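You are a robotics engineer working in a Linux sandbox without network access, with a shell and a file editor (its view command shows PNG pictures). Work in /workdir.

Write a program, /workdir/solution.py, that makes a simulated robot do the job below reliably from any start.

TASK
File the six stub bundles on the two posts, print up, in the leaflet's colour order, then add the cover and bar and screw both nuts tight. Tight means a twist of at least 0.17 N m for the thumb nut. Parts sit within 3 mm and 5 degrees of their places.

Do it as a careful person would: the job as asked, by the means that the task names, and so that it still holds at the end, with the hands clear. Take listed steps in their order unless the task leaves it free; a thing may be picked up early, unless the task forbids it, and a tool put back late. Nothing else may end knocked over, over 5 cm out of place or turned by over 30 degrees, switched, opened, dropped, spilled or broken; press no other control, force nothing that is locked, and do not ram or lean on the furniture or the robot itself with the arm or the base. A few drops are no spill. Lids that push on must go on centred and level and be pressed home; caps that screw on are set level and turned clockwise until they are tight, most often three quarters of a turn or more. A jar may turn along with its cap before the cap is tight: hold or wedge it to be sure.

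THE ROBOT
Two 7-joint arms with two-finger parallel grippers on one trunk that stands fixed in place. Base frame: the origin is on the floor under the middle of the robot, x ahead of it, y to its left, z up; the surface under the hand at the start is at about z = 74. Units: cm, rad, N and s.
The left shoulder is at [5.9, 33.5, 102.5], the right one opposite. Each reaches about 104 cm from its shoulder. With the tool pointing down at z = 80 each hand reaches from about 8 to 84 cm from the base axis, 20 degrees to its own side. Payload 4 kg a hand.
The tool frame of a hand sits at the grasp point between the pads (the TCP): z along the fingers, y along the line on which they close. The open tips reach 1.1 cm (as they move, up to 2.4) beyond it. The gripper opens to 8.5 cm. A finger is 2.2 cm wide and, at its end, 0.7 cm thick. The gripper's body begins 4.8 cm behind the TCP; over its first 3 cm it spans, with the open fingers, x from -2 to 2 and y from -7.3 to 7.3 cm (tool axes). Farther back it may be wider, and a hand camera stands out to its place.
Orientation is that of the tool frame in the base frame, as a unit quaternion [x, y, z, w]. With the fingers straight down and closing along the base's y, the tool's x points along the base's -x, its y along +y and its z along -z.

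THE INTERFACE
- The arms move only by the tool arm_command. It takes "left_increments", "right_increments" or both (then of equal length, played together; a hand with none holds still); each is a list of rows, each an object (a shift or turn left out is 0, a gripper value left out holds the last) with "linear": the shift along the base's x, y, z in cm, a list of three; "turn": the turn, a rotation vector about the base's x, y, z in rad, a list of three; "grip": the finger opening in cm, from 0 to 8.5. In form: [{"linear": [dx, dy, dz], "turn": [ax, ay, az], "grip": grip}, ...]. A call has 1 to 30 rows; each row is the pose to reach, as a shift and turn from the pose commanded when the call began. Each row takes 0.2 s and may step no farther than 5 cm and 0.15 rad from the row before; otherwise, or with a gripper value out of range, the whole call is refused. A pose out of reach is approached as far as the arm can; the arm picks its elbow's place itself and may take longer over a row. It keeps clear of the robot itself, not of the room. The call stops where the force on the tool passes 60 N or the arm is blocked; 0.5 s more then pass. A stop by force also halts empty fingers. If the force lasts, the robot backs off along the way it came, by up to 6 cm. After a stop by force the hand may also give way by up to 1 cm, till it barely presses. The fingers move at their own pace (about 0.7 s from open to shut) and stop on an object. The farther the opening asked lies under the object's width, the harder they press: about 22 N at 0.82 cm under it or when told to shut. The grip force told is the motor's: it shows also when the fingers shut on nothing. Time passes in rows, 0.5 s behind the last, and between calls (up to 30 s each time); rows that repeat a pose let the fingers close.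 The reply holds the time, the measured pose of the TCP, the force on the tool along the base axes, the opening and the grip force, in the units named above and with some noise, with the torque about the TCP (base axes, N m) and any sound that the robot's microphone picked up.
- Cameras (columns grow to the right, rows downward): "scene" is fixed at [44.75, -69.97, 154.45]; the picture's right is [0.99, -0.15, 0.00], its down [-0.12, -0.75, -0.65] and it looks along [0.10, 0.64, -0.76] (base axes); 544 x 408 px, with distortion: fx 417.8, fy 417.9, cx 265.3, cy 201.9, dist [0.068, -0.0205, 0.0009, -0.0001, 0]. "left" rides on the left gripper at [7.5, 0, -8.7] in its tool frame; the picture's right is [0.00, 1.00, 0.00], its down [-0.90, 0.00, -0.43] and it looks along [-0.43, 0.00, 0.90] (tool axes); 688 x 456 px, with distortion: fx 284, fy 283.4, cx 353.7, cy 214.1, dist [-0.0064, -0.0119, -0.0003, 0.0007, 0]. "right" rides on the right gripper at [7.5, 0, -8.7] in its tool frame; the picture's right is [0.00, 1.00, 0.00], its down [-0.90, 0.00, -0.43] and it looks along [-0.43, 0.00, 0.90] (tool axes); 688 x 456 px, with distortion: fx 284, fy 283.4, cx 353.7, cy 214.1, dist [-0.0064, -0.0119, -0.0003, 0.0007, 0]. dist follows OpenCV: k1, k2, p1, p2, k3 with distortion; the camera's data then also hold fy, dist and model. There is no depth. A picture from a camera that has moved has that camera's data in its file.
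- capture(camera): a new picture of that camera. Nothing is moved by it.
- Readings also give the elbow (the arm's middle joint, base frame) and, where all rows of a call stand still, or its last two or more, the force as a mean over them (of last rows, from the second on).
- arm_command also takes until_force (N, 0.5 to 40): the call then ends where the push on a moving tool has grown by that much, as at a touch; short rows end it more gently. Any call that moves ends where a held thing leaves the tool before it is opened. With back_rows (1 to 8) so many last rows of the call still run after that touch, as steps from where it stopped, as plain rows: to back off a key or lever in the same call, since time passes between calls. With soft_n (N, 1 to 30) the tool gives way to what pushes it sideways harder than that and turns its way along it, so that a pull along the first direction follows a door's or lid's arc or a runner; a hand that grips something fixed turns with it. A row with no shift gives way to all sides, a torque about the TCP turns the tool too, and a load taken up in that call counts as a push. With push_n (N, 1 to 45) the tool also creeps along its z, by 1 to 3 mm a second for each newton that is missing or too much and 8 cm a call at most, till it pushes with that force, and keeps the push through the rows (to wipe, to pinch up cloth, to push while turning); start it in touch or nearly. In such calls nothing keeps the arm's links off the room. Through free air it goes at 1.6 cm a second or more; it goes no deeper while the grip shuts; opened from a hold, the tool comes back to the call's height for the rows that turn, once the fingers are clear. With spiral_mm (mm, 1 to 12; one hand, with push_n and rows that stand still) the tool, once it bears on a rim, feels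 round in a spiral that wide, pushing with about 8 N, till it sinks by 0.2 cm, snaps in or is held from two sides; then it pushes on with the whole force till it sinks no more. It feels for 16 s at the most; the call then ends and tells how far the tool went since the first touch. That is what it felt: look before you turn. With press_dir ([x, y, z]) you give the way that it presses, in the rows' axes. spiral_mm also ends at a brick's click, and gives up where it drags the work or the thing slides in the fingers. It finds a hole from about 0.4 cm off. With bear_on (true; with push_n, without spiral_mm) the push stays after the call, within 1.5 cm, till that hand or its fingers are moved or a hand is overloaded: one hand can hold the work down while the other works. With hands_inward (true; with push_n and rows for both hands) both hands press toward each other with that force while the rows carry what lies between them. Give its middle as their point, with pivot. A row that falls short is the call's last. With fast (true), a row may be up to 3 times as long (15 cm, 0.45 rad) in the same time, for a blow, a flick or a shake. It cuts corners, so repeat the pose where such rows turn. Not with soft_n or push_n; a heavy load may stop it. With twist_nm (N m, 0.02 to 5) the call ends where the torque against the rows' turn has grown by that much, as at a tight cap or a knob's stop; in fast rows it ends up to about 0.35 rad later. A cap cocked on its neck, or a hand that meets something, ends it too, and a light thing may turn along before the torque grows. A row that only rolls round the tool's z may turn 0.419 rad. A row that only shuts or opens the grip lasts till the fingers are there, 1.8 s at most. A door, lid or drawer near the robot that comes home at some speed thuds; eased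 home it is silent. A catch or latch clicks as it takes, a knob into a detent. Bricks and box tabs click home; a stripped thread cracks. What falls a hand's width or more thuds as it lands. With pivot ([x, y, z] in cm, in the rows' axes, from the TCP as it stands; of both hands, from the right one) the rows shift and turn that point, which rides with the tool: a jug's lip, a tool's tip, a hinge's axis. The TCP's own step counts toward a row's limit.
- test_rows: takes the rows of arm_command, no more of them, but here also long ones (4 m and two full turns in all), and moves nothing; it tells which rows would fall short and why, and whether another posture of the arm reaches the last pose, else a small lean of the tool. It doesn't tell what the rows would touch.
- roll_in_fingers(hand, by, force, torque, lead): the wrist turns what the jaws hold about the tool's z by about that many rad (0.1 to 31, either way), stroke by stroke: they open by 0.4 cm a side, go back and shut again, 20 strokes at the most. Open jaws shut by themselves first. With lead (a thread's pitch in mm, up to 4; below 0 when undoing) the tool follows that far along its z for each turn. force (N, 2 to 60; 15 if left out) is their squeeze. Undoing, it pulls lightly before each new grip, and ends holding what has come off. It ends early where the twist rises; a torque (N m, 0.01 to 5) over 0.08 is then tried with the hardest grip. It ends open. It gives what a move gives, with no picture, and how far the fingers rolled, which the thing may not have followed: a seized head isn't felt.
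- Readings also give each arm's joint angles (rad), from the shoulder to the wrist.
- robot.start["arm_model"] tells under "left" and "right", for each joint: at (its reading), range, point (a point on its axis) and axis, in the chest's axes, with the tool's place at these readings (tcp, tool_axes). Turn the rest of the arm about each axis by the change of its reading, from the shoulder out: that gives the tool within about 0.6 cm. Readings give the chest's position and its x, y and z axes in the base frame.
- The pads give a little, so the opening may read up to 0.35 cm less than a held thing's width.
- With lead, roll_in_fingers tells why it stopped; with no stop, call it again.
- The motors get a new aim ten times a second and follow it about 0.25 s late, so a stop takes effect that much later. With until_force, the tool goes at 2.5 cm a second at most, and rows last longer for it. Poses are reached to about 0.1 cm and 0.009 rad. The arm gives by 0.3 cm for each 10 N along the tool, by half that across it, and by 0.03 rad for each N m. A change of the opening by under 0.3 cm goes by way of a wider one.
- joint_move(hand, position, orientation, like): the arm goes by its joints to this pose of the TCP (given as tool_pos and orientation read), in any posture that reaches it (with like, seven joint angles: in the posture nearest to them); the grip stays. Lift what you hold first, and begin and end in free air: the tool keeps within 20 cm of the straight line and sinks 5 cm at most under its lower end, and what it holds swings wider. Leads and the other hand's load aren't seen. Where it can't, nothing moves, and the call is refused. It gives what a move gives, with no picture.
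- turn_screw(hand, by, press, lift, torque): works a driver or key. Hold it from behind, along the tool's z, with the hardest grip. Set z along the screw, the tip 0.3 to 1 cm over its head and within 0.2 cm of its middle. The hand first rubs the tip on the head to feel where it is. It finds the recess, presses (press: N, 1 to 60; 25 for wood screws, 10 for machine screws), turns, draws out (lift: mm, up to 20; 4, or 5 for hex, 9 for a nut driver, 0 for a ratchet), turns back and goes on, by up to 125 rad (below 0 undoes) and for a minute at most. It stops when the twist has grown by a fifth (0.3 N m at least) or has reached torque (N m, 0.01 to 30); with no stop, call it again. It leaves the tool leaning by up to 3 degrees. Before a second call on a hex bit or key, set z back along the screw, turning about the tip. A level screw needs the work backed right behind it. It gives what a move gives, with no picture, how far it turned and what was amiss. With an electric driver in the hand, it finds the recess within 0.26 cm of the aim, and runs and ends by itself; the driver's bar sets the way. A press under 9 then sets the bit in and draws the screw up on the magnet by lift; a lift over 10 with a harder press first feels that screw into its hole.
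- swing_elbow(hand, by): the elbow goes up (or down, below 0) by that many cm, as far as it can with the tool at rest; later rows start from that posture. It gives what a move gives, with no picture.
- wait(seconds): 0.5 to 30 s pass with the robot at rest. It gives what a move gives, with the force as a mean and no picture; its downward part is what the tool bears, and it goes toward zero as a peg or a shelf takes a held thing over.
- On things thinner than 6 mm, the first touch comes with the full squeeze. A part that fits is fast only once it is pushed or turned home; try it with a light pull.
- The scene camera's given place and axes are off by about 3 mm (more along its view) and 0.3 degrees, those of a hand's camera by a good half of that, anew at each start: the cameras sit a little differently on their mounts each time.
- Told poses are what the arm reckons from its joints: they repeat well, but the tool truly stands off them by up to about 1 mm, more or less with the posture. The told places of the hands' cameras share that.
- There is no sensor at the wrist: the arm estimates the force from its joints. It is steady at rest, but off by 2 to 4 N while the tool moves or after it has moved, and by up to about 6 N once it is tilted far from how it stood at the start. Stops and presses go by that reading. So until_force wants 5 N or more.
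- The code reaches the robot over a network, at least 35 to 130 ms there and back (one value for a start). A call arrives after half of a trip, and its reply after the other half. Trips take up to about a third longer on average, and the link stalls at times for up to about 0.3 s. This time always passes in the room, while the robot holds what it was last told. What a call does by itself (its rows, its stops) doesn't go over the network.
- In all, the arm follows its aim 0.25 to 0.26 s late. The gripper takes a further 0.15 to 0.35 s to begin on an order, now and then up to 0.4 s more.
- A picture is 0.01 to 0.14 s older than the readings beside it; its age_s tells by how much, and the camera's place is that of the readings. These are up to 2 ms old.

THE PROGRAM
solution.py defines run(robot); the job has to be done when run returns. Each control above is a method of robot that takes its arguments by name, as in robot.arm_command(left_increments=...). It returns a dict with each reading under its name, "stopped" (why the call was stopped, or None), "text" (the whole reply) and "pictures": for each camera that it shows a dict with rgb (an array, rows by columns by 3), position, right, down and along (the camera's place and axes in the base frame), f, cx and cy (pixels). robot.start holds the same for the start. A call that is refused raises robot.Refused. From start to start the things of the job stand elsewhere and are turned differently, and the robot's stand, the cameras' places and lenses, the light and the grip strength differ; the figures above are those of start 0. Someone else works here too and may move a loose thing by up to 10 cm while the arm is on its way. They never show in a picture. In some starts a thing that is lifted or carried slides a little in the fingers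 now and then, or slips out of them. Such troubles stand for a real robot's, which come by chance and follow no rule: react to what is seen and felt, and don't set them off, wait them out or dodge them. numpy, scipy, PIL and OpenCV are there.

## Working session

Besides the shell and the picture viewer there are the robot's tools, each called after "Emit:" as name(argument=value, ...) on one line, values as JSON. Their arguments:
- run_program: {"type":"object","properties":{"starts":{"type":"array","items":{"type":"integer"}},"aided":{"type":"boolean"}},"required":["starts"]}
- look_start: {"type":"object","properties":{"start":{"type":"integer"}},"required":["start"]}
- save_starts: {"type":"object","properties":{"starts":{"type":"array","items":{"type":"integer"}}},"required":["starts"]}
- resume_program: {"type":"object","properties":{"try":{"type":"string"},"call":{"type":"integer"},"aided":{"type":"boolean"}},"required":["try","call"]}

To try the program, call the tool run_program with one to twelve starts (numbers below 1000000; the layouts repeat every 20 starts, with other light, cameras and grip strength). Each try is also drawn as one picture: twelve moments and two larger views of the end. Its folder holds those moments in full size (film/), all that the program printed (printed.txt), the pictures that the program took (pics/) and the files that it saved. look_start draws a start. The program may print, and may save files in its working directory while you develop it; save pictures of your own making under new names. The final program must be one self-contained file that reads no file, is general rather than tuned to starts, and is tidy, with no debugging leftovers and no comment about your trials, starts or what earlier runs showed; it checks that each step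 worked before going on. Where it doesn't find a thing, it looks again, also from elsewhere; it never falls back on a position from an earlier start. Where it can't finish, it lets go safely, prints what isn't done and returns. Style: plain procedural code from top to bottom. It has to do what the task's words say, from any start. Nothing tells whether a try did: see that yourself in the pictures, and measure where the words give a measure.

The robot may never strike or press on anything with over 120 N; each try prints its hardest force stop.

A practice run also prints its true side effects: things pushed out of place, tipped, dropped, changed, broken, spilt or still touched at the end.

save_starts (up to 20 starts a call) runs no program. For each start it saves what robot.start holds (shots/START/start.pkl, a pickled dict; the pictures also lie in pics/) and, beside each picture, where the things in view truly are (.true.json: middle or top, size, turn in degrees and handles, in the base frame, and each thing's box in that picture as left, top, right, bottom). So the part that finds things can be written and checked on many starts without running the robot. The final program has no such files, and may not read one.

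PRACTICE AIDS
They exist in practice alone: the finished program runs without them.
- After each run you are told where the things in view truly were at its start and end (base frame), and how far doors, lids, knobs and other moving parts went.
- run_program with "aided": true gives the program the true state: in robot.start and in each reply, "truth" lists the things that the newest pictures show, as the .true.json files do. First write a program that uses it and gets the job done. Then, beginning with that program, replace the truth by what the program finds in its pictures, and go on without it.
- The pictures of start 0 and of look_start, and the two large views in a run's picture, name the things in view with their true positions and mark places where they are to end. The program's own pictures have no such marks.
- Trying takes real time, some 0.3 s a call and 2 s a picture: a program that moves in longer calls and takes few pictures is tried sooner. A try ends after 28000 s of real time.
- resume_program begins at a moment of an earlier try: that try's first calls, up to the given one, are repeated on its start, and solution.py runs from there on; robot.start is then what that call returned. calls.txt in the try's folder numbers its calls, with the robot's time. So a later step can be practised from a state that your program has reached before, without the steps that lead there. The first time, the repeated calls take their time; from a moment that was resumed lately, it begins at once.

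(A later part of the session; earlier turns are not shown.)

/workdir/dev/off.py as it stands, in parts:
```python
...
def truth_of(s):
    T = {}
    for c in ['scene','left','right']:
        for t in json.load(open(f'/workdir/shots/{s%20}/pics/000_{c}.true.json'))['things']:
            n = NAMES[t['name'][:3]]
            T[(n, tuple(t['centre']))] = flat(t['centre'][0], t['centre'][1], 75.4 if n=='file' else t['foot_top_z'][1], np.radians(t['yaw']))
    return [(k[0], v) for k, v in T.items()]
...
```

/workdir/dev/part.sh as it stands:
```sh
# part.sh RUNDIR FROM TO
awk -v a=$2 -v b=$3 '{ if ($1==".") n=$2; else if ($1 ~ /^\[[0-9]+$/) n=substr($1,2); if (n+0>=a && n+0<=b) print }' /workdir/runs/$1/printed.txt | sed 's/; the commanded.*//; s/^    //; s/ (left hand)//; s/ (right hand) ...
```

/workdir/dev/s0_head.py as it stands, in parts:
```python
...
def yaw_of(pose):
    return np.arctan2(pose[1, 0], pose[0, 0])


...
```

```bash
cd /workdir; sh dev/part.sh 008_start9 200 260 | cut -c1-230
```

```text
[200 329s] lies_at cover True TRUE red fi [70.0, -12.6] top81.1 y-81.0 t0
[200 329s] =========== add_part bar
[200 329s] grasp bar left [87.47  7.59 77.14] lean [-14.61 -22.31   0.  ] yaw -123 0.1s
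. 201 park>travel r [35.96, -48.99, 102.43] w7.07 g0 F[1.8, -0.5, -1.2] Tz0.10 q7=1.28 332.4s  
. 202 approach>travel l [85.2, 9.02, 82.38] w5.99 g0 F[-1.1, 1.3, 1.5] Tz0.02 q7=-1.00 336.2s  
[203 336s] fit_part bar (88.61 6.83 74.63 y56.7 t0.0) b0.48 moved 1.20 TRUE clamp  [88.1, 7.2] top75.7 y-123.0 t0
. 204 look_from_above>travel l [79.17, 7.51, 98.23] w8.47 g0 F[-0.6, 2.0, 1.4] Tz-0.02 q7=-0.97 338.2s  
[205 338s] sighting bar (88.22 7.30 75.58 y56.7 t0.0) 3.2s
[205 338s] grasp bar left [87.48  7.77 77.19] lean [-17.62 -20.3    0.  ] yaw -124 0.1s
. 206 approach>travel l [85.44, 9.56, 82.53] w5.99 g0 F[-0.2, 0.4, 1.3] Tz0.11 q7=-0.96 343.4s  
[207 343s] fit_part bar (88.20 7.30 75.69 y56.6 t0.0) b0.95 moved 0.03 TRUE clamp  [88.1, 7.2] top75.7 y-123.0 t0
[207 343s] grasp bar left [87.47  7.76 77.19] lean [-17.63 -20.29   0.  ] yaw -124 0.2s
. 208 pick_up>travel l [87.24, 8.04, 79.62] w2.89 g0 F[-0.3, 0.1, 2.4] Tz0.05 q7=-1.02 344.8s  
bar: the left arm fell short of its goal; trying again
. 209 recover>rise l [86.98, 8.14, 86.51] w2.89 g0 F[-1.5, 0.6, 2.1] Tz-0.03 q7=-1.08 346.3s  
. 210 park>rise l [86.98, 8.22, 87.48] w2.89 g0 F[-0.4, -0.2, 1.6] Tz0.01 q7=-1.09 347.3s  
. 211 park>travel l [35.93, 49.03, 102.43] w2.89 g0 F[-0.4, -0.4, 2.0] Tz-0.22 q7=-0.98 351.4s  
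. 212 look_from_above>travel r [70.09, -15.71, 88.33] w8.47 g0 F[0.7, 0.0, 0.1] Tz0.04 q7=1.20 354.8s  
[213 355s] sighting file (69.96 -12.63 75.42 y-80.5 t0.0) 0.4s
. 214 look_from_above>travel r [79.86, 0.47, 97.39] w8.47 g0 F[-0.3, 1.6, -0.2] Tz-0.03 q7=1.19 357.2s  
[215 357s] sighting bar (88.09 7.19 75.67 y56.7 t0.0) 2.7s
[215 357s] grasp bar left [87.38  7.65 77.14] lean [-14.66 -22.28   0.  ] yaw -123 0.1s
. 216 park>travel r [36.01, -49.03, 102.46] w8.47 g0 F[1.3, 0.8, -0.6] Tz0.04 q7=1.17 364.3s  
. 217 approach>travel l [85.18, 9.1, 82.45] w5.99 g0 F[0.8, 0.0, 0.5] Tz-0.13 q7=-1.00 368.2s  
[218 368s] fit_part bar (88.21 7.25 75.67 y56.6 t0.0) b0.90 moved 0.15 TRUE clamp  [88.1, 7.2] top75.7 y-123.0 t0
[218 368s] grasp bar left [87.48  7.72 77.19] lean [-17.65 -20.27   0.  ] yaw -124 0.1s
. 219 pick_up>travel l [86.97, 8.17, 78.51] w2.89 g0 F[-0.9, 2.9, 1.2] Tz-0.12 q7=-1.02 369.8s  
. 220 pick_up l [87.49, 7.73, 77.27] w2.89 g0 F[-0.7, 0.8, 2.0] Tz0.03 q7=-1.05 371.6s  
. 221 pick_up>set_grip l [87.6, 7.63, 77.63] w0.59 g0 F[0.6, 0.3, 1.8] Tz-0.03 q7=-1.04 373.2s stopped in row 1: the held thing left the tool
bar: the fingers did not close on it; trying again
. 222 recover>rise l [87.68, 7.54, 87.94] w0.59 g0 F[-0.5, 1.6, 1.4] Tz0.09 q7=-1.07 375.1s  
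. 223 park>travel l [36.01, 49.08, 102.5] w0.59 g0 F[1.5, -0.9, 2.4] Tz-0.16 q7=-0.98 379.4s  
. 224 look_from_above>travel r [69.7, -15.58, 88.4] w8.47 g0 F[0.2, -0.2, -0.3] Tz0.03 q7=1.08 382.4s  
[225 382s] sighting file (69.95 -12.59 75.40 y-80.5 t0.0) 0.3s
. 226 look_from_above>travel r [79.71, 0.45, 97.33] w8.47 g0 F[1.1, 1.4, 0.7] Tz-0.09 q7=1.06 384.9s  
[227 385s] sighting bar (88.91 5.46 75.70 y55.3 t0.0) 3.5s
[227 385s] grasp bar right [88.26  5.11 77.75] lean [ 27.13 -27.44   0.  ] yaw -122 0.2s
. 228 approach>travel r [85.6, 2.43, 82.39] w5.99 g0 F[-0.2, 1.4, 0.7] Tz-0.03 q7=0.72 390.9s  
[229 391s] fit_part bar (90.18 6.50 74.55 y54.9 t0.0) b0.01 moved 2.01 TRUE clamp  [88.8, 6.8] top76.8 y-125.0 t90
. 230 look_from_above>travel r [79.71, -0.7, 97.24] w8.47 g0 F[0.1, 1.4, -0.3] Tz-0.08 q7=0.70 392.9s  
[231 393s] sighting bar False 3.9s
. 232 survey>travel r [64.0, -14.04, 104.03] w8.47 g0 F[0.9, 0.2, 0.4] Tz-0.02 q7=2.48 401.0s  
. 234 survey>travel r [41.0, -14.05, 107.93] w8.47 g0 F[0.7, 0.1, -0.7] Tz-0.07 q7=2.43 403.2s  
. 236 survey>travel r [51.98, -38.03, 106.01] w8.47 g0 F[1.0, -0.4, -0.3] Tz-0.08 q7=2.47 405.3s  
. 238 park>travel r [36.0, -49.05, 102.49] w8.47 g0 F[-0.2, 0.2, -1.2] Tz-0.04 q7=2.35 407.5s  
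. 239 survey>travel l [52.8, 27.93, 103.3] w8.51 g0 F[-2.0, 1.1, 2.0] Tz-0.22 q7=1.16 412.3s  
. 240 survey>travel l [63.98, 13.99, 103.99] w8.51 g0 F[-0.8, 1.0, 2.2] Tz-0.14 q7=2.62 416.1s  
. 242 survey>travel l [40.95, 14.02, 107.97] w8.51 g0 F[-0.8, 0.1, 0.7] Tz-0.15 q7=2.56 418.4s  
. 244 survey>travel l [51.99, 37.94, 106.15] w8.51 g0 F[-0.2, 2.7, 1.0] Tz-0.12 q7=2.61 421.3s  
[245 421s] sighting bar False 25.6s
. 246 survey>travel l [66.09, 30.11, 95.99] w8.51 g0 F[0.3, 0.7, 0.9] Tz-0.11 q7=2.52 449.7s  
. 248 survey>travel l [61.93, 4.01, 96.0] w8.51 g0 F[-1.0, -0.6, 1.2] Tz-0.10 q7=2.09 452.0s  
. 250 survey>travel l [40.01, 7.99, 99.98] w8.51 g0 F[0.7, 0.5, 1.9] Tz-0.07 q7=1.32 454.9s  
. 252 survey>travel l [40.06, 40.0, 100.07] w8.51 g0 F[-1.1, -0.6, 1.2] Tz-0.30 q7=1.80 457.5s  
. 254 park>travel l [36.04, 48.97, 102.53] w8.51 g0 F[1.6, -0.2, 1.4] Tz-0.11 q7=1.87 459.1s  
. 255 survey>travel r [65.96, -29.95, 95.97] w8.47 g0 F[1.0, 0.7, 0.6] Tz-0.01 q7=2.30 461.8s  
. 257 survey>travel r [61.98, -3.99, 95.93] w8.47 g0 F[1.2, 1.4, -1.2] Tz-0.14 q7=1.94 464.1s  
. 259 survey>travel r [39.98, -8.06, 100.0] w8.47 g0 F[0.9, 0.7, -0.1] Tz-0.02 q7=1.17 466.3s  
```

```bash
cd /workdir; sh dev/part.sh 008_start2 256 300 | cut -c1-230; cat dev/t4.py dev/t4.sh dev/off.py dev/ed.py
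```

```text
. 256 park>travel l [35.97, 49.0, 102.49] w5.21 g0 F[1.6, -0.1, 0.9] Tz0.05 q7=1.25 410.1s  
. 257 look_from_above>travel r [48.26, -29.14, 88.46] w8.51 g0 F[-1.2, 0.5, 1.0] Tz-0.02 q7=-0.15 412.2s  
[258 412s] sighting file (51.19 -29.29 75.48 y2.2 t0.0) 0.5s
. 259 park>travel r [36.0, -48.98, 102.52] w8.51 g0 F[-1.5, 0.9, 1.7] Tz-0.10 q7=-0.12 415.0s  
. 260 look_from_above>travel l [76.0, 15.68, 99.17] w8.47 g0 F[0.2, 0.4, -0.2] Tz0.08 q7=1.26 418.5s  
[261 418s] sighting cover (79.90 11.85 75.59 y-89.2 t0.0) 0.3s
[261 418s] grasp cover left [79.73 11.81 76.79] lean [-3.35 -7.46  0.  ] yaw 91 0.2s
. 262 approach>travel l [78.99, 12.18, 82.69] w7.07 g0 F[0.7, 0.6, 0.2] Tz0.11 q7=1.26 420.8s  
[263 421s] fit_part cover (79.91 11.83 75.65 y-89.2 t0.0) b1.00 moved 0.06 TRUE red fi [80.2, 11.8] top75.5 y-89.0 t0
[263 421s] grasp cover left [79.74 11.78 76.79] lean [-3.34 -7.47  0.  ] yaw 91 0.1s
. 264 pick_up>travel l [79.57, 11.84, 78.1] w7.07 g0 F[-0.6, 1.0, -0.2] Tz0.11 q7=1.26 422.2s  
. 265 pick_up l [79.73, 11.71, 76.81] w7.07 g0 F[-0.1, -0.8, 0.2] Tz0.10 q7=1.27 423.8s  
. 266 pick_up>set_grip l [79.8, 11.7, 77.19] w5.24 g0 F[0.4, 1.1, 4.3] Tz-0.03 q7=1.26 425.1s  
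cover: the fingers did not close on it; trying again
. 267 recover>rise l [79.67, 11.67, 87.07] w5.21 g0 F[-0.8, 0.1, -0.4] Tz0.05 q7=1.27 426.3s  
. 268 park>travel l [36.01, 49.07, 102.48] w5.21 g0 F[-0.1, -0.2, -0.2] Tz0.13 q7=1.28 430.1s  
. 269 look_from_above>travel r [48.2, -29.19, 88.45] w8.51 g0 F[-0.6, 2.5, 1.6] Tz-0.10 q7=-0.16 432.4s  
[270 432s] sighting file (51.24 -29.27 75.46 y2.0 t0.0) 0.5s
. 271 park>travel r [36.0, -49.04, 102.51] w8.51 g0 F[-2.4, 1.7, 1.3] Tz-0.09 q7=-0.12 435.1s  
. 272 look_from_above>travel l [76.19, 15.75, 99.09] w8.47 g0 F[0.3, 1.3, 0.1] Tz0.16 q7=1.28 438.7s  
[273 439s] sighting cover (80.29 11.81 75.52 y-89.0 t0.1) 0.3s
[273 439s] grasp cover left [80.11 11.71 76.85] lean [-6.77 -7.51  0.  ] yaw 91 0.2s
. 274 approach>travel l [79.3, 12.46, 82.7] w7.07 g0 F[0.7, 0.4, -0.3] Tz0.06 q7=1.29 440.9s  
[275 441s] fit_part cover (80.23 11.79 75.68 y-89.0 t0.0) b0.96 moved 0.10 TRUE red fi [80.5, 11.8] top75.5 y-89.0 t0
[275 441s] grasp cover left [80.05 11.7  76.85] lean [-6.76 -7.51  0.  ] yaw 91 0.2s
. 276 pick_up>travel l [79.91, 11.85, 78.15] w7.07 g0 F[-0.3, 0.4, -0.4] Tz0.08 q7=1.29 442.5s  
. 277 pick_up l [80.08, 11.66, 76.85] w7.07 g0 F[-0.4, -0.9, -0.2] Tz0.12 q7=1.28 444.0s  
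. 278 pick_up>set_grip l [80.09, 11.68, 76.9] w5.78 g16 F[-1.3, -1.4, -1.1] Tz0.15 q7=1.28 445.4s  
[279 445s] fit_load cover held [0.07 0.11 1.29] [-10.54  11.52 178.61] (80.05 11.71 75.65 y-88.5 t0.2) TRUE red fi [80.3, 11.7] top75.5 y-88.0 t0
. 280 pick_up l [80.09, 11.62, 80.39] w5.78 g18 F[-0.4, 0.2, -0.6] Tz0.00 q7=1.28 447.3s  
. 281 put_down>travel l [64.08, -11.82, 78.91] w5.78 g17 F[0.4, -0.4, 0.5] Tz0.18 q7=0.92 450.0s  
. 282 put_down l [64.11, -11.73, 76.18] w5.78 g18 F[0.0, 1.1, 0.7] Tz0.08 q7=0.93 452.6s stopped in row 10: touch
. 283 let_go>set_grip l [64.11, -11.73, 76.16] w7.11 g0 F[0.3, 0.8, 0.5] Tz0.10 q7=0.93 453.7s  
. 284 put_down l [64.13, -11.19, 80.08] w7.11 g0 F[0.8, 0.3, -0.8] Tz-0.02 q7=0.94 454.7s  
[284 455s] grasp cover right [ 64.   -11.95  76.02] lean [ 0. -0.  0.] yaw 90 0.0s
. 285 park>rise l [64.08, -11.23, 86.72] w7.11 g0 F[-0.4, -0.5, -0.1] Tz0.09 q7=0.95 455.9s  
. 286 park>travel l [35.99, 49.01, 102.55] w7.11 g0 F[0.1, 1.0, -0.2] Tz0.04 q7=0.98 460.2s  
. 287 approach>travel r [64.0, -11.94, 81.95] w7.11 g0 F[-0.9, 1.3, 1.0] Tz-0.10 q7=-1.79 463.6s  
[288 464s] fit_part cover (64.18 -11.75 74.38 y-90.4 t0.2) b1.00 moved 0.27 TRUE red fi [64.2, -11.7] top74.3 y-90.0 t0
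[288 464s] grasp cover right [ 64.18 -11.75  76.02] lean [ 0. -0.  0.] yaw 90 0.0s
. 289 pick_up>travel r [64.19, -11.76, 77.37] w7.11 g0 F[-1.0, 2.0, 0.3] Tz0.00 q7=-1.79 465.0s  
. 290 pick_up r [64.2, -11.75, 75.57] w7.14 g1 F[-0.7, 2.0, 2.7] Tz-0.05 q7=-1.80 467.6s stopped in row 9: touch
. 291 pick_up r [64.21, -11.77, 75.92] w7.11 g0 F[-0.7, 1.7, 1.2] Tz-0.19 q7=-1.78 468.3s  
. 292 pick_up>set_grip r [64.18, -11.77, 75.94] w5.81 g19 F[-1.8, 1.8, 1.2] Tz-0.08 q7=-1.79 470.1s  
[293 470s] fit_load cover held [ 0.07 -0.04  1.59] [  -0.06    0.09 -179.68] (64.19 -11.82 74.40 y-90.4 t0.4) TRUE red fi [64.2, -11.8] top74.3 y-90.0 t0
. 294 pick_up r [64.18, -11.78, 79.41] w5.81 g19 F[-1.2, 2.6, 1.3] Tz-0.06 q7=-1.79 471.4s  
. 295 look_beside_load>travel r [49.57, -40.29, 86.74] w5.81 g19 F[-1.1, 0.6, 1.4] Tz-0.06 q7=0.09 475.0s  
[296 475s] fit_load cover held [ 0.07 -0.04  1.58] [   0.23    0.29 -179.71] (49.64 -40.25 85.18 y2.0 t0.6) TRUE red fi [49.6, -40.3] top85.1 y2.0 t0
[296 475s] fit_file (51.26 -29.26 75.48 y1.6 t0.0) b0.79 moved 0.03 TRUE two-po [51.3, -29.3] top82.8 y2.0 t0
. 297 find_posts r [51.21, -29.33, 86.19] w5.81 g20 F[-0.8, -0.1, 0.7] Tz-0.13 q7=-0.16 476.6s  
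. 298 find_posts>centre_on r [51.18, -29.25, 85.09] w5.81 g19 F[-1.2, 0.4, 1.0] Tz-0.17 q7=-0.18 477.6s  
. 299 find_posts r [51.2, -29.28, 84.08] w5.81 g19 F[-0.6, 0.1, 1.8] Tz-0.20 q7=-0.19 479.7s  
. 300 slide_down r [51.23, -29.32, 82.72] w5.81 g20 F[-1.7, 0.5, 6.5] Tz-0.06 q7=-0.18 481.3s  
exec(open('off.py').read())
class R: pass
LF={0:(92,-13.8,-87),1:(92.1,-7.4,-90),2:(97.3,-13.2,-91),3:(91.5,-7.9,-94),4:(90.9,-14.7,-88),5:(96.7,-15.3,-89),6:(92,-12.8,-79),7:(89.4,-12.6,-79),8:(89.8,-19.6,-96),9:(95.5,-26.5,-88),10:(93,-13,-89),11:(92.7,-20.9,-87),12:(88,-19.9,-101),13:(90,-12,-88),14:(99.1,-13.2,-90),15:(93.9,-8,-89),16:(93,-6.3,-93),17:(89.9,-4.6,-88),18:(91.5,-38.7,-84),19:(92.3,-21.7,-89)}
for s in (map(int,sys.argv[1:]) if sys.argv[1:] else range(20)):
    R.start=pickle.load(open(f'../shots/{s}/start.pkl','rb')); job=new_job(R); k=0
    for n,p in truth_of(s):
        if n=='nut': n=['first nut','second nut'][k]; k+=1
        if n not in('rest','leaflet'): note(job,n,p)
    parts=['blue','yellow','orange','green','pink','purple','cover','bar','first nut','second nut']
    corners = np.vstack([apply(job["things"][name], rim(kind_of(name))[:, :3]) for name in ["file"] + parts])
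    job["area"] = cv2.convexHull(corners[:, :2].astype(np.float32))
    out=[]
    job['things']['leaflet']=flat(LF[s][0],LF[s][1],87.3,np.radians(LF[s][2]))@frame(rotation=turn([LEAFLET_SLOPE,0,0])); t1=time.time()
    for n in parts:
        o=n[:3]+':'
        try:
          for it in range(3):
            h,g=choose_grasp(job,n); job['hand']=h; held=inverse(g)@job['things'][n]
            job['now']=dict(job['now']); job['now'][h+'_tool_pos']=g[:3,3]; job['now'][h+'_orientation']=Rotation.from_matrix(g[:3,:3]).as_quat()
            o+=h[0].upper()
            up=held_squarely(kind_of(n),held)
            if g[2,2]>-0.9999 or abs(held[0,3])>0.5: o+='(p%d r%d s%d)'%(np.degrees(np.arcsin(g[2,0])),np.degrees(np.arcsin(g[2,1])),inverse(held)[0,3])
            rm=grasp_room(job,n,g)
            if rm<0.25: o+='!%.1f'%rm
            c=up and choose_seat(job,h,n,held,g)
            if c:
                if c[2]>0.002: o+='~%.1f'%np.degrees(c[2])
                job['nutted'].add(c[1]); break
            p=choose_place(job,{'hand':h,'name':n,'held':held},[]); note(job,n,p@without_roll(held))
          else: o+='LOOP'
        except Trouble as e: o+='FAIL '+str(e)
        del job['things'][n]; job['stack'].append(n); out.append(o)
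    print(s,' '.join(out),'%.0fs'%(time.time()-t1))
(python t4.py 0 1 2 3 4 5 6 7 8 9 > ../tmp/t4a.txt 2>&1 &  python t4.py 10 11 12 13 14 15 16 17 18 19 > ../tmp/t4b.txt 2>&1; wait); cat ../tmp/t4a.txt ../tmp/t4b.txt
import json, pickle, glob, os, sys, time
for f in sorted(glob.glob('/workdir/dev/s[0-9]_*.py')): exec(compile(open(f).read(), f, 'exec'))
np.set_printoptions(precision=2, suppress=True, linewidth=200)
def tool_from(d, h): return frame(d[h+'_tool_pos'], Rotation.from_quat(d[h+'_orientation']).as_matrix())
def fake_job(d):
    return {'now': dict(d), 'table': 74.0, 'correction': {h: np.zeros(9) for h in SIDE}, 'mount': {h: inverse(tool_from(d,h)) @ told_camera_pose(d['pictures'][h]) for h in SIDE}, 'things': {}, 'stack': []}
NAMES = {'two':'file','red':'cover','cla':'bar','thu':'nut','blu':'blue','yel':'yellow','ora':'orange','gre':'green','pin':'pink','pur':'purple','cov':'rest','fil':'leaflet'}
def truth_of(s):
    T = {}
    for c in ['scene','left','right']:
        for t in json.load(open(f'/workdir/shots/{s%20}/pics/000_{c}.true.json'))['things']:
            n = NAMES[t['name'][:3]]
            T[(n, tuple(t['centre']))] = flat(t['centre'][0], t['centre'][1], 75.4 if n=='file' else t['foot_top_z'][1], np.radians(t['yaw']))
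    return [(k[0], v) for k, v in T.items()]
def draw(view, items, scale=1):
    im = cv2.resize(np.ascontiguousarray(view['lens']['rgb'][:,:,::-1]), None, fx=scale, fy=scale, interpolation=cv2.INTER_CUBIC)
    m = cv2.resize(view['masked'].astype(np.uint8), None, fx=scale, fy=scale, interpolation=cv2.INTER_NEAREST)
    cv2.drawContours(im, cv2.findContours(m, cv2.RETR_LIST, cv2.CHAIN_APPROX_SIMPLE)[0], -1, (255,128,0), 1)
    for model, pose, text in items:
        X = apply(pose, model[:, :3]); px = (project(view, X)+0.5)*scale-0.5
        for q, v in zip(px, visible(view, X)):
            if v: cv2.circle(im, (int(q[0]*16), int(q[1]*16)), 14, (0,255,0), -1, cv2.LINE_AA, 4)
        cv2.putText(im, text, tuple(np.clip(px.mean(0),-9999,9999).astype(int).tolist()), 0, 0.45, (0,0,255), 1)
    return im
def tile(ims, cols):
    H=max(i.shape[0] for i in ims);W=max(i.shape[1] for i in ims); M=np.zeros((-(-len(ims)//cols)*H,cols*W,3),np.uint8)
    for k,i in enumerate(ims): M[k//cols*H:k//cols*H+i.shape[0],k%cols*W:k%cols*W+i.shape[1]]=i
    return M
def load_view(run, n):
    d=pickle.load(open(glob.glob(f'/workdir/runs/{run:03d}_*/view_{n:03d}.pkl')[0],'rb')); job=d['job']; job['now']=d['now']; job['truth']=d['truth']
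    return job, d['hand'], make_view(job,d['hand'],d['picture'])
def P(pose): return "(%.2f %.2f %.2f y%.1f t%.1f)" % (*pose[:3, 3], np.degrees(yaw_of(pose)), np.degrees(tilt_of(pose)))
def rep(f, old, new):
    s=open(f).read(); assert s.count(old)==1, (f, s.count(old), old[:60]); open(f,'w').write(s.replace(old,new))
def func(f, name, new):
    """replace a whole top-level function"""
    import re
    s=open(f).read(); m=re.search(r'^def %s\(.*?(?=^\n\n|\Z)'%name, s, re.S|re.M); assert m,(f,name)
    new=new.strip('\n')
    open(f,'w').write(s[:m.start()]+(new+'\n'+s[m.end():] if new else s[m.end()+2:]))
```

```bash
cd /workdir/dev; sh t4.sh; python - <<'E'
exec(open('off.py').read())
for s in range(20):
    print(s, ' '.join('%s(%.0f,%.0f,%d)'%(n[:4],p[0,3],p[1,3],np.degrees(yaw_of(p))) for n,p in sorted(truth_of(s),key=lambda a:a[0]) if n in('file','cover','bar','rest','nut')))
E
```

```text
0 blu:R yel:R(p3 r0 s0) ora:R gre:L pin:L pur:R cov:L(p3 r0 s0) bar:L(p0 r13 s0)L fir:L(p6 r0 s0)L sec:L 2s
1 blu:R(p-6 r0 s0)R yel:R ora:R gre:LR pin:R pur:R cov:LR bar:L(p0 r-5 s0)R fir:R sec:R(p-3 r0 s0) 6s
2 blu:RR yel:LR ora:R gre:LR pin:R pur:R cov:L(p3 r-5 s0)R bar:L(p0 r-20 s0)R fir:R sec:R 7s
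3 blu:R yel:L ora:R gre:L pin:L pur:L cov:L bar:L fir:L sec:R 1s
4 blu:R yel:R ora:R gre:R pin:R pur:R cov:LR bar:L(p0 r-10 s0)R fir:R sec:R 3s
5 blu:R yel:LR ora:R gre:LR pin:R pur:R cov:LR bar:L(p0 r-11 s0)R fir:R sec:R(p3 r0 s0) 6s
6 blu:R yel:R ora:R gre:L pin:L pur:R cov:L bar:L(p3 r-6 s0)L fir:L sec:L 2s
7 blu:R yel:R ora:R gre:L pin:L pur:L cov:L bar:L(p0 r-3 s0) fir:L sec:R 2s
8 blu:R yel:R ora:R(p-3 r0 s0) gre:R pin:R pur:R cov:L(p-3 r0 s0)~0.5 bar:L(p0 r10 s0)R fir:R(p6 r0 s0)R sec:R 3s
9 blu:R yel:R ora:R gre:LR pin:R pur:R cov:R(p34 r0 s0)R bar:L(p0 r26 s0)R fir:R sec:R 6s
10 blu:R yel:LR ora:R gre:LR pin:R pur:R cov:LR bar:L(p0 r-5 s0)R fir:L(p6 r0 s0)R sec:R(p3 r0 s0) 6s
11 blu:R yel:R ora:R gre:L(p3 r0 s0)R pin:LR pur:R cov:LR bar:L(p0 r-11 s0)R fir:R sec:R 4s
12 blu:R yel:R ora:R gre:L(p3 r0 s0)L pin:L pur:L cov:L bar:L(p0 r-6 s0)L fir:R sec:R 2s
13 blu:R yel:L ora:R gre:L pin:L pur:L cov:L bar:L(p0 r-5 s0)L fir:L(p3 r0 s0) sec:R 2s
14 blu:R yel:R(p30 r5 s2)L ora:R gre:L pin:L pur:R cov:L bar:L fir:R sec:R 4s
15 blu:L yel:L ora:RL gre:L pin:L pur:L cov:L bar:L(p0 r6 s0)L fir:L sec:RL(p-3 r0 s0) 7s
16 blu:R yel:R ora:R gre:L pin:L pur:R cov:L bar:L(p0 r-1 s0) fir:R sec:R 2s
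17 blu:R yel:L ora:L gre:L pin:L pur:L cov:L bar:L(p0 r-3 s0) fir:R sec:L 1s
18 blu:R yel:R ora:R gre:R pin:R pur:R cov:R(p17 r0 s0)R bar:R(p3 r21 s0)!0.2R fir:R sec:R 2s
19 blu:R yel:L(p17 r0 s0)L ora:R gre:L pin:R(p0 r5 s0)R pur:R cov:L bar:L fir:L sec:R 4s
0 bar(84,16,-117) cove(78,19,-117) file(46,3,-161) nut(77,5,-15) nut(56,-9,117)
1 bar(79,15,-96) cove(72,16,-96) file(72,-10,168) nut(58,-40,72) nut(70,-38,-121)
2 bar(86,12,-89) cove(79,12,-89) file(51,-29,2) nut(54,-14,-86) nut(74,-21,-79) rest(82,12,-89)
3 bar(73,18,-81) cove(66,16,-81) file(41,15,-171) nut(58,9,-89) nut(63,-41,135) rest(69,17,-81)
4 bar(79,7,-89) cove(72,7,-89) file(66,-14,-10) nut(64,0,118) nut(78,-27,53)
5 bar(83,17,-89) cove(76,17,-89) file(70,-8,-24) nut(76,-22,55) nut(77,-33,49) rest(78,17,-89)
6 bar(82,22,-66) cove(75,19,-66) file(42,16,-158) nut(50,-9,74) nut(44,-3,151)
7 bar(79,21,-98) cove(72,22,-98) file(62,-6,-81) nut(52,-22,-142) nut(61,-19,-61) rest(75,22,-98)
8 bar(81,12,-115) cove(75,15,-115) file(62,-13,-105) nut(77,-9,-84) nut(78,-34,-180)
9 bar(88,7,-123) cove(82,11,-123) file(70,-13,-80) nut(53,-28,33) nut(56,-24,176)
10 bar(79,17,-89) cove(72,17,-89) file(70,-7,-166) nut(77,5,61) nut(76,-24,97)
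11 bar(81,10,-74) cove(74,8,-74) file(68,-14,-31) nut(54,-31,-97) nut(69,-31,143) rest(77,9,-74)
12 bar(79,12,-89) cove(72,12,-89) file(66,-6,-7) nut(69,-54,-148) nut(68,-34,130) rest(74,12,-89)
13 bar(80,27,-83) cove(73,26,-83) file(64,3,-118) nut(58,-18,-88) nut(62,-29,-163) rest(76,27,-83)
14 bar(74,20,-88) cove(66,20,-88) file(61,-2,-159) nut(66,-34,-7) nut(69,-29,-137) rest(69,20,-88)
15 bar(80,20,-103) cove(74,22,-103) file(71,3,29) nut(58,-15,135) nut(59,-32,175) rest(76,21,-103)
16 bar(78,20,-92) cove(71,20,-92) file(48,-15,55) nut(63,-24,-136) nut(58,-36,-118) rest(74,20,-92)
17 bar(79,33,-64) cove(73,30,-64) file(63,6,-175) nut(78,-32,-98) nut(70,18,-72) rest(76,31,-64)
18 bar(84,-4,-104) cove(77,-2,-104) file(62,-26,-91) nut(74,-18,113) nut(77,-25,-73)
19 bar(66,20,-92) cove(59,20,-92) file(61,-8,-92) nut(63,6,26) nut(40,-35,123) rest(62,20,-92)
```

View /workdir/start0/pics/000_scene.png

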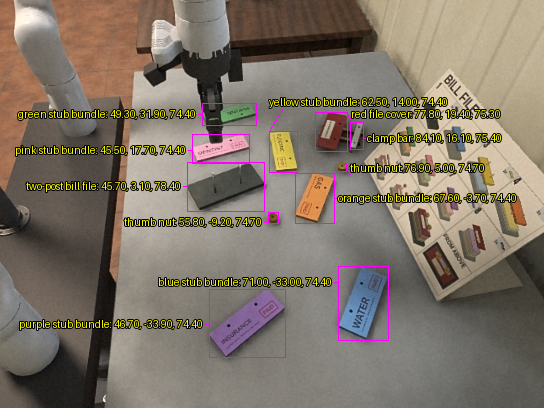

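```bash
cd /workdir; ls runs/008_start2 | grep -v -E '^(o[0-9]|view_)' ; sed -n 262,270p runs/008_start2/calls.txt | cut -c1-400; grep -n -B3 "did not close" runs/008_start2/printed.txt | cut -c1-200; grep -h "pick_up>set_grip" -B1 runs/008_start*/printed.txt | grep -v '^--' | cut -c1-130 | head -120
```

```text
calls.txt
film
film.png
job_042.pkl
job_074.pkl
job_106.pkl
job_125.pkl
job_159.pkl
job_193.pkl
job_224.pkl
job_303.pkl
job_337.pkl
job_356.pkl
pics
printed.txt
solution.py
262 420.8 s arm_command
263 420.8 s capture
264 422.2 s arm_command
265 423.8 s arm_command
266 425.1 s arm_command
267 426.3 s arm_command
268 430.1 s arm_command
269 432.4 s arm_command
270 432.5 s capture
265-    . 228 pick_up>travel l [78.62, 11.96, 78.22] w7.11 g0 F[0.2, -1.1, -0.5] Tz-0.02 q7=1.28 361.9s  
266-    . 229 pick_up l [78.75, 11.93, 76.86] w7.11 g0 F[0.7, 0.5, 0.3] Tz0.07 q7=1.28 363.5s  
267-    . 230 pick_up>set_grip l [78.87, 11.84, 77.38] w5.21 g0 F[-0.2, 0.4, 0.4] Tz0.06 q7=1.28 365.0s stopped in row 1 (left hand): the held thing left the tool; the commanded pose is now the measur
268:cover: the fingers did not close on it; trying again
--
280-    . 240 pick_up>travel l [78.88, 11.91, 78.12] w7.11 g0 F[0.5, 1.1, 0.5] Tz0.04 q7=1.23 382.0s  
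281-    . 241 pick_up l [79.02, 11.83, 76.74] w7.07 g0 F[0.5, 0.9, -0.2] Tz0.08 q7=1.23 383.5s  
282-    . 242 pick_up>set_grip l [79.16, 11.79, 77.16] w5.24 g2 F[-0.8, -1.4, 3.9] Tz0.06 q7=1.23 384.9s  
283:cover: the fingers did not close on it; trying again
--
295-    . 252 pick_up>travel l [79.28, 11.92, 78.02] w7.07 g0 F[0.0, 1.1, -0.8] Tz0.13 q7=1.23 401.9s  
296-    . 253 pick_up l [79.42, 11.92, 76.74] w7.07 g0 F[-0.7, 1.1, 0.6] Tz0.11 q7=1.24 403.4s  
297-    . 254 pick_up>set_grip l [79.54, 11.85, 77.17] w5.24 g1 F[-0.6, 1.4, 3.2] Tz0.07 q7=1.23 404.8s  
298:cover: the fingers did not close on it; trying again
--
310-    . 264 pick_up>travel l [79.57, 11.84, 78.1] w7.07 g0 F[-0.6, 1.0, -0.2] Tz0.11 q7=1.26 422.2s  
311-    . 265 pick_up l [79.73, 11.71, 76.81] w7.07 g0 F[-0.1, -0.8, 0.2] Tz0.10 q7=1.27 423.8s  
312-    . 266 pick_up>set_grip l [79.8, 11.7, 77.19] w5.24 g0 F[0.4, 1.1, 4.3] Tz-0.03 q7=1.26 425.1s  
313:cover: the fingers did not close on it; trying again
    . 47 pick_up r [46.93, -28.28, 76.0] w6.92 g0 F[-0.5, -0.7, 2.8] Tz-0.03 q7=-0.37 75.5s  
    . 48 pick_up>set_grip r [46.93, -28.27, 76.03] w5.60 g28 F[-0.9, -0.6, 2.6] Tz0.00 q7=-0.37 76.8s  
    . 66 pick_up r [79.94, -0.92, 76.56] w6.92 g0 F[0.7, 0.6, 0.4] Tz0.21 q7=1.39 103.4s  
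    . 67 pick_up>set_grip r [79.95, -0.93, 76.58] w5.64 g30 F[-0.2, 0.3, 0.7] Tz0.12 q7=1.39 104.8s  
    . 80 pick_up r [78.18, -1.87, 76.16] w6.92 g1 F[1.9, -1.1, 3.9] Tz0.31 q7=1.13 121.5s  
    . 81 pick_up>set_grip r [78.1, -1.82, 76.45] w5.64 g37 F[0.4, -2.4, 7.7] Tz0.31 q7=1.12 123.4s  
    . 92 pick_up r [51.95, 7.92, 75.95] w6.92 g0 F[0.5, -0.1, 1.8] Tz-0.05 q7=-0.27 140.0s  
    . 93 pick_up>set_grip r [51.95, 7.92, 75.96] w5.60 g30 F[0.9, 0.6, 2.4] Tz-0.06 q7=-0.26 141.4s  
    . 110 pick_up r [77.86, -26.17, 75.91] w6.92 g0 F[-0.3, -1.2, 3.1] Tz0.04 q7=-1.64 165.3s  
    . 111 pick_up>set_grip r [77.88, -26.15, 75.99] w5.60 g30 F[0.0, -1.9, 3.4] Tz0.06 q7=-1.64 166.4s  
    . 47 pick_up r [65.84, -47.3, 75.96] w6.92 g0 F[-1.4, 1.9, 0.9] Tz-0.14 q7=-0.14 89.3s  
    . 48 pick_up>set_grip r [65.78, -47.37, 75.97] w5.59 g33 F[-2.1, 1.5, 0.4] Tz-0.15 q7=-0.14 91.1s  
    . 60 pick_up r [63.93, -45.97, 75.95] w6.88 g0 F[-2.2, 2.1, 0.9] Tz-0.10 q7=1.90 110.9s  
    . 61 pick_up>set_grip r [63.94, -45.97, 75.98] w5.59 g27 F[-2.4, 1.9, 2.2] Tz-0.04 q7=1.90 112.1s  
    . 80 pick_up l [55.69, 23.37, 76.1] w6.88 g0 F[-0.6, -1.1, 0.4] Tz0.04 q7=-0.95 141.3s  
    . 81 pick_up>set_grip l [55.66, 23.34, 76.09] w5.59 g26 F[-0.6, -0.7, 1.2] Tz0.03 q7=-0.95 142.6s  
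    . 94 pick_up r [55.95, 13.97, 75.98] w6.92 g0 F[-1.4, 2.2, 1.7] Tz-0.08 q7=0.13 164.1s  
    . 95 pick_up>set_grip r [55.93, 13.97, 76.0] w5.59 g32 F[-0.9, 2.2, 1.7] Tz-0.07 q7=0.13 165.8s  
    . 111 pick_up r [76.2, -32.64, 75.95] w6.88 g0 F[-1.3, 2.2, 0.5] Tz-0.13 q7=1.09 190.7s  
    . 112 pick_up>set_grip r [76.21, -32.64, 75.96] w5.59 g27 F[-1.5, 2.3, 1.6] Tz-0.05 q7=1.09 192.1s  
    . 131 pick_up l [73.24, 28.72, 75.97] w6.92 g0 F[0.3, -0.7, 0.5] Tz0.03 q7=0.51 219.7s  
    . 132 pick_up>set_grip l [73.22, 28.71, 76.1] w5.59 g26 F[0.9, 0.5, 0.1] Tz0.01 q7=0.51 220.9s  
    . 146 pick_up r [62.05, 8.18, 75.97] w6.92 g0 F[-1.3, 2.9, 0.7] Tz-0.10 q7=1.78 247.1s  
    . 147 pick_up>set_grip r [62.05, 8.18, 75.99] w5.59 g32 F[-0.9, 3.1, 0.8] Tz-0.04 q7=1.78 248.9s  
    . 164 pick_up r [42.66, 3.24, 75.97] w6.88 g0 F[-1.9, 1.5, 0.7] Tz-0.08 q7=1.33 275.5s  
    . 165 pick_up>set_grip r [42.67, 3.26, 76.0] w5.59 g27 F[-1.6, 2.0, 1.3] Tz-0.12 q7=1.33 276.6s  
    . 178 pick_up r [43.33, -0.38, 76.04] w6.88 g0 F[0.0, 1.8, 1.2] Tz-0.15 q7=1.19 293.4s  
    . 179 pick_up>set_grip r [43.38, -0.36, 75.99] w5.59 g26 F[-0.2, 0.9, 2.1] Tz-0.18 q7=1.19 294.6s  
    . 198 pick_up r [70.78, -10.01, 75.97] w6.92 g0 F[-1.2, 1.4, 1.9] Tz-0.10 q7=-1.63 321.7s  
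    . 199 pick_up>set_grip r [70.77, -10.02, 75.99] w5.59 g26 F[-0.3, 1.9, 2.4] Tz-0.07 q7=-1.63 323.0s  
    . 212 pick_up r [70.59, -10.05, 75.96] w6.92 g0 F[-0.3, 0.4, 1.5] Tz-0.07 q7=-1.63 339.1s  
    . 213 pick_up>set_grip r [70.6, -10.07, 75.98] w5.59 g26 F[-0.3, 0.6, 2.2] Tz0.05 q7=-1.63 340.4s  
    . 229 pick_up l [78.75, 11.93, 76.86] w7.11 g0 F[0.7, 0.5, 0.3] Tz0.07 q7=1.28 363.5s  
    . 230 pick_up>set_grip l [78.87, 11.84, 77.38] w5.21 g0 F[-0.2, 0.4, 0.4] Tz0.06 q7=1.28 365.0s stopped in row 1 (left hand): 
    . 241 pick_up l [79.02, 11.83, 76.74] w7.07 g0 F[0.5, 0.9, -0.2] Tz0.08 q7=1.23 383.5s  
    . 242 pick_up>set_grip l [79.16, 11.79, 77.16] w5.24 g2 F[-0.8, -1.4, 3.9] Tz0.06 q7=1.23 384.9s  
    . 253 pick_up l [79.42, 11.92, 76.74] w7.07 g0 F[-0.7, 1.1, 0.6] Tz0.11 q7=1.24 403.4s  
    . 254 pick_up>set_grip l [79.54, 11.85, 77.17] w5.24 g1 F[-0.6, 1.4, 3.2] Tz0.07 q7=1.23 404.8s  
    . 265 pick_up l [79.73, 11.71, 76.81] w7.07 g0 F[-0.1, -0.8, 0.2] Tz0.10 q7=1.27 423.8s  
    . 266 pick_up>set_grip l [79.8, 11.7, 77.19] w5.24 g0 F[0.4, 1.1, 4.3] Tz-0.03 q7=1.26 425.1s  
    . 277 pick_up l [80.08, 11.66, 76.85] w7.07 g0 F[-0.4, -0.9, -0.2] Tz0.12 q7=1.28 444.0s  
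    . 278 pick_up>set_grip l [80.09, 11.68, 76.9] w5.78 g16 F[-1.3, -1.4, -1.1] Tz0.15 q7=1.28 445.4s  
    . 291 pick_up r [64.21, -11.77, 75.92] w7.11 g0 F[-0.7, 1.7, 1.2] Tz-0.19 q7=-1.78 468.3s  
    . 292 pick_up>set_grip r [64.18, -11.77, 75.94] w5.81 g19 F[-1.8, 1.8, 1.2] Tz-0.08 q7=-1.79 470.1s  
    . 308 pick_up l [85.31, 11.92, 77.35] w2.93 g0 F[-1.0, 0.1, -0.6] Tz0.06 q7=1.20 495.0s  
    . 309 pick_up>set_grip l [85.32, 11.9, 77.48] w1.67 g28 F[-0.6, 0.1, 0.0] Tz-0.11 q7=1.20 496.1s  
    . 324 pick_up r [67.92, -5.72, 76.45] w2.93 g0 F[-1.6, 1.9, 2.0] Tz-0.08 q7=1.12 525.3s  
    . 325 pick_up>set_grip r [67.93, -5.72, 76.45] w1.60 g29 F[-1.5, 2.0, 2.3] Tz-0.09 q7=1.12 526.4s  
    . 342 pick_up r [74.49, -21.03, 76.47] w3.72 g0 F[-1.7, 2.1, 0.4] Tz-0.15 q7=-0.20 550.2s  
    . 343 pick_up>set_grip r [74.47, -20.97, 76.47] w2.43 g33 F[-2.2, 2.3, 0.5] Tz-0.11 q7=-0.20 551.9s  
    . 361 pick_up r [53.6, -14.41, 76.46] w3.76 g0 F[-1.9, 1.6, 0.7] Tz-0.01 q7=-0.02 573.2s  
    . 362 pick_up>set_grip r [53.55, -14.49, 76.51] w2.32 g26 F[-2.0, 1.7, 1.3] Tz-0.04 q7=-0.02 574.6s  
    . 49 pick_up r [44.59, -45.09, 75.99] w6.92 g0 F[0.2, 0.3, 0.4] Tz-0.01 q7=0.46 104.5s  
    . 50 pick_up>set_grip r [44.61, -45.09, 76.03] w5.59 g34 F[1.3, -0.5, -0.6] Tz-0.02 q7=0.46 106.5s  
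    . 67 pick_up r [49.7, -13.6, 76.01] w6.88 g0 F[1.3, -0.3, -1.5] Tz-0.02 q7=-0.59 133.0s  
    . 68 pick_up>set_grip r [49.71, -13.6, 76.01] w5.59 g28 F[1.6, 0.6, -1.0] Tz-0.07 q7=-0.59 134.4s  
    . 87 pick_up r [70.32, -43.5, 76.02] w6.92 g0 F[1.1, 0.5, -0.8] Tz-0.04 q7=-1.08 164.5s  
    . 88 pick_up>set_grip r [70.24, -43.53, 76.03] w5.59 g28 F[0.3, -0.5, -0.4] Tz-0.09 q7=-1.07 165.9s  
    . 105 pick_up l [71.7, 31.16, 75.97] w6.92 g0 F[0.3, -0.1, 0.5] Tz-0.12 q7=0.62 193.6s  
    . 106 pick_up>set_grip l [71.69, 31.16, 76.05] w5.59 g34 F[-0.3, -1.1, 0.9] Tz-0.15 q7=0.62 195.4s  
    . 119 pick_up r [52.14, -3.95, 76.0] w6.92 g0 F[0.2, 0.4, -1.7] Tz-0.07 q7=-1.02 219.1s  
    . 120 pick_up>set_grip r [52.07, -4.02, 76.01] w5.59 g28 F[0.8, 0.9, -0.6] Tz-0.06 q7=-1.02 220.5s  
    . 138 pick_up r [64.78, 7.25, 76.02] w6.88 g0 F[0.4, 0.1, -0.3] Tz-0.09 q7=0.98 246.2s  
    . 139 pick_up>set_grip r [64.78, 7.26, 76.04] w5.59 g28 F[0.5, 0.2, 0.2] Tz-0.04 q7=0.98 247.4s  
    . 157 pick_up r [60.12, -37.28, 75.99] w6.92 g0 F[0.5, -1.0, -0.8] Tz-0.09 q7=1.27 271.0s  
    . 158 pick_up>set_grip r [60.11, -37.27, 76.0] w5.59 g28 F[-0.1, -0.8, -1.1] Tz-0.03 q7=1.27 272.4s  
    . 174 pick_up r [81.98, 10.77, 77.37] w7.10 g0 F[0.4, 2.0, 0.3] Tz-0.02 q7=0.65 293.0s  
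    . 175 pick_up>set_grip r [81.94, 10.78, 77.32] w5.81 g29 F[0.9, 1.6, 1.9] Tz0.03 q7=0.65 294.4s  
    . 186 pick_up r [61.89, 7.96, 75.92] w7.10 g0 F[1.2, 0.2, -0.6] Tz0.00 q7=0.83 311.3s  
    . 187 pick_up>set_grip r [61.92, 7.95, 75.97] w5.81 g30 F[-0.3, -0.8, 1.5] Tz0.04 q7=0.83 312.7s  
    . 220 pick_up l [87.49, 7.73, 77.27] w2.89 g0 F[-0.7, 0.8, 2.0] Tz0.03 q7=-1.05 371.6s  
    . 221 pick_up>set_grip l [87.6, 7.63, 77.63] w0.59 g0 F[0.6, 0.3, 1.8] Tz-0.03 q7=-1.04 373.2s stopped in row 1 (left hand): t
```

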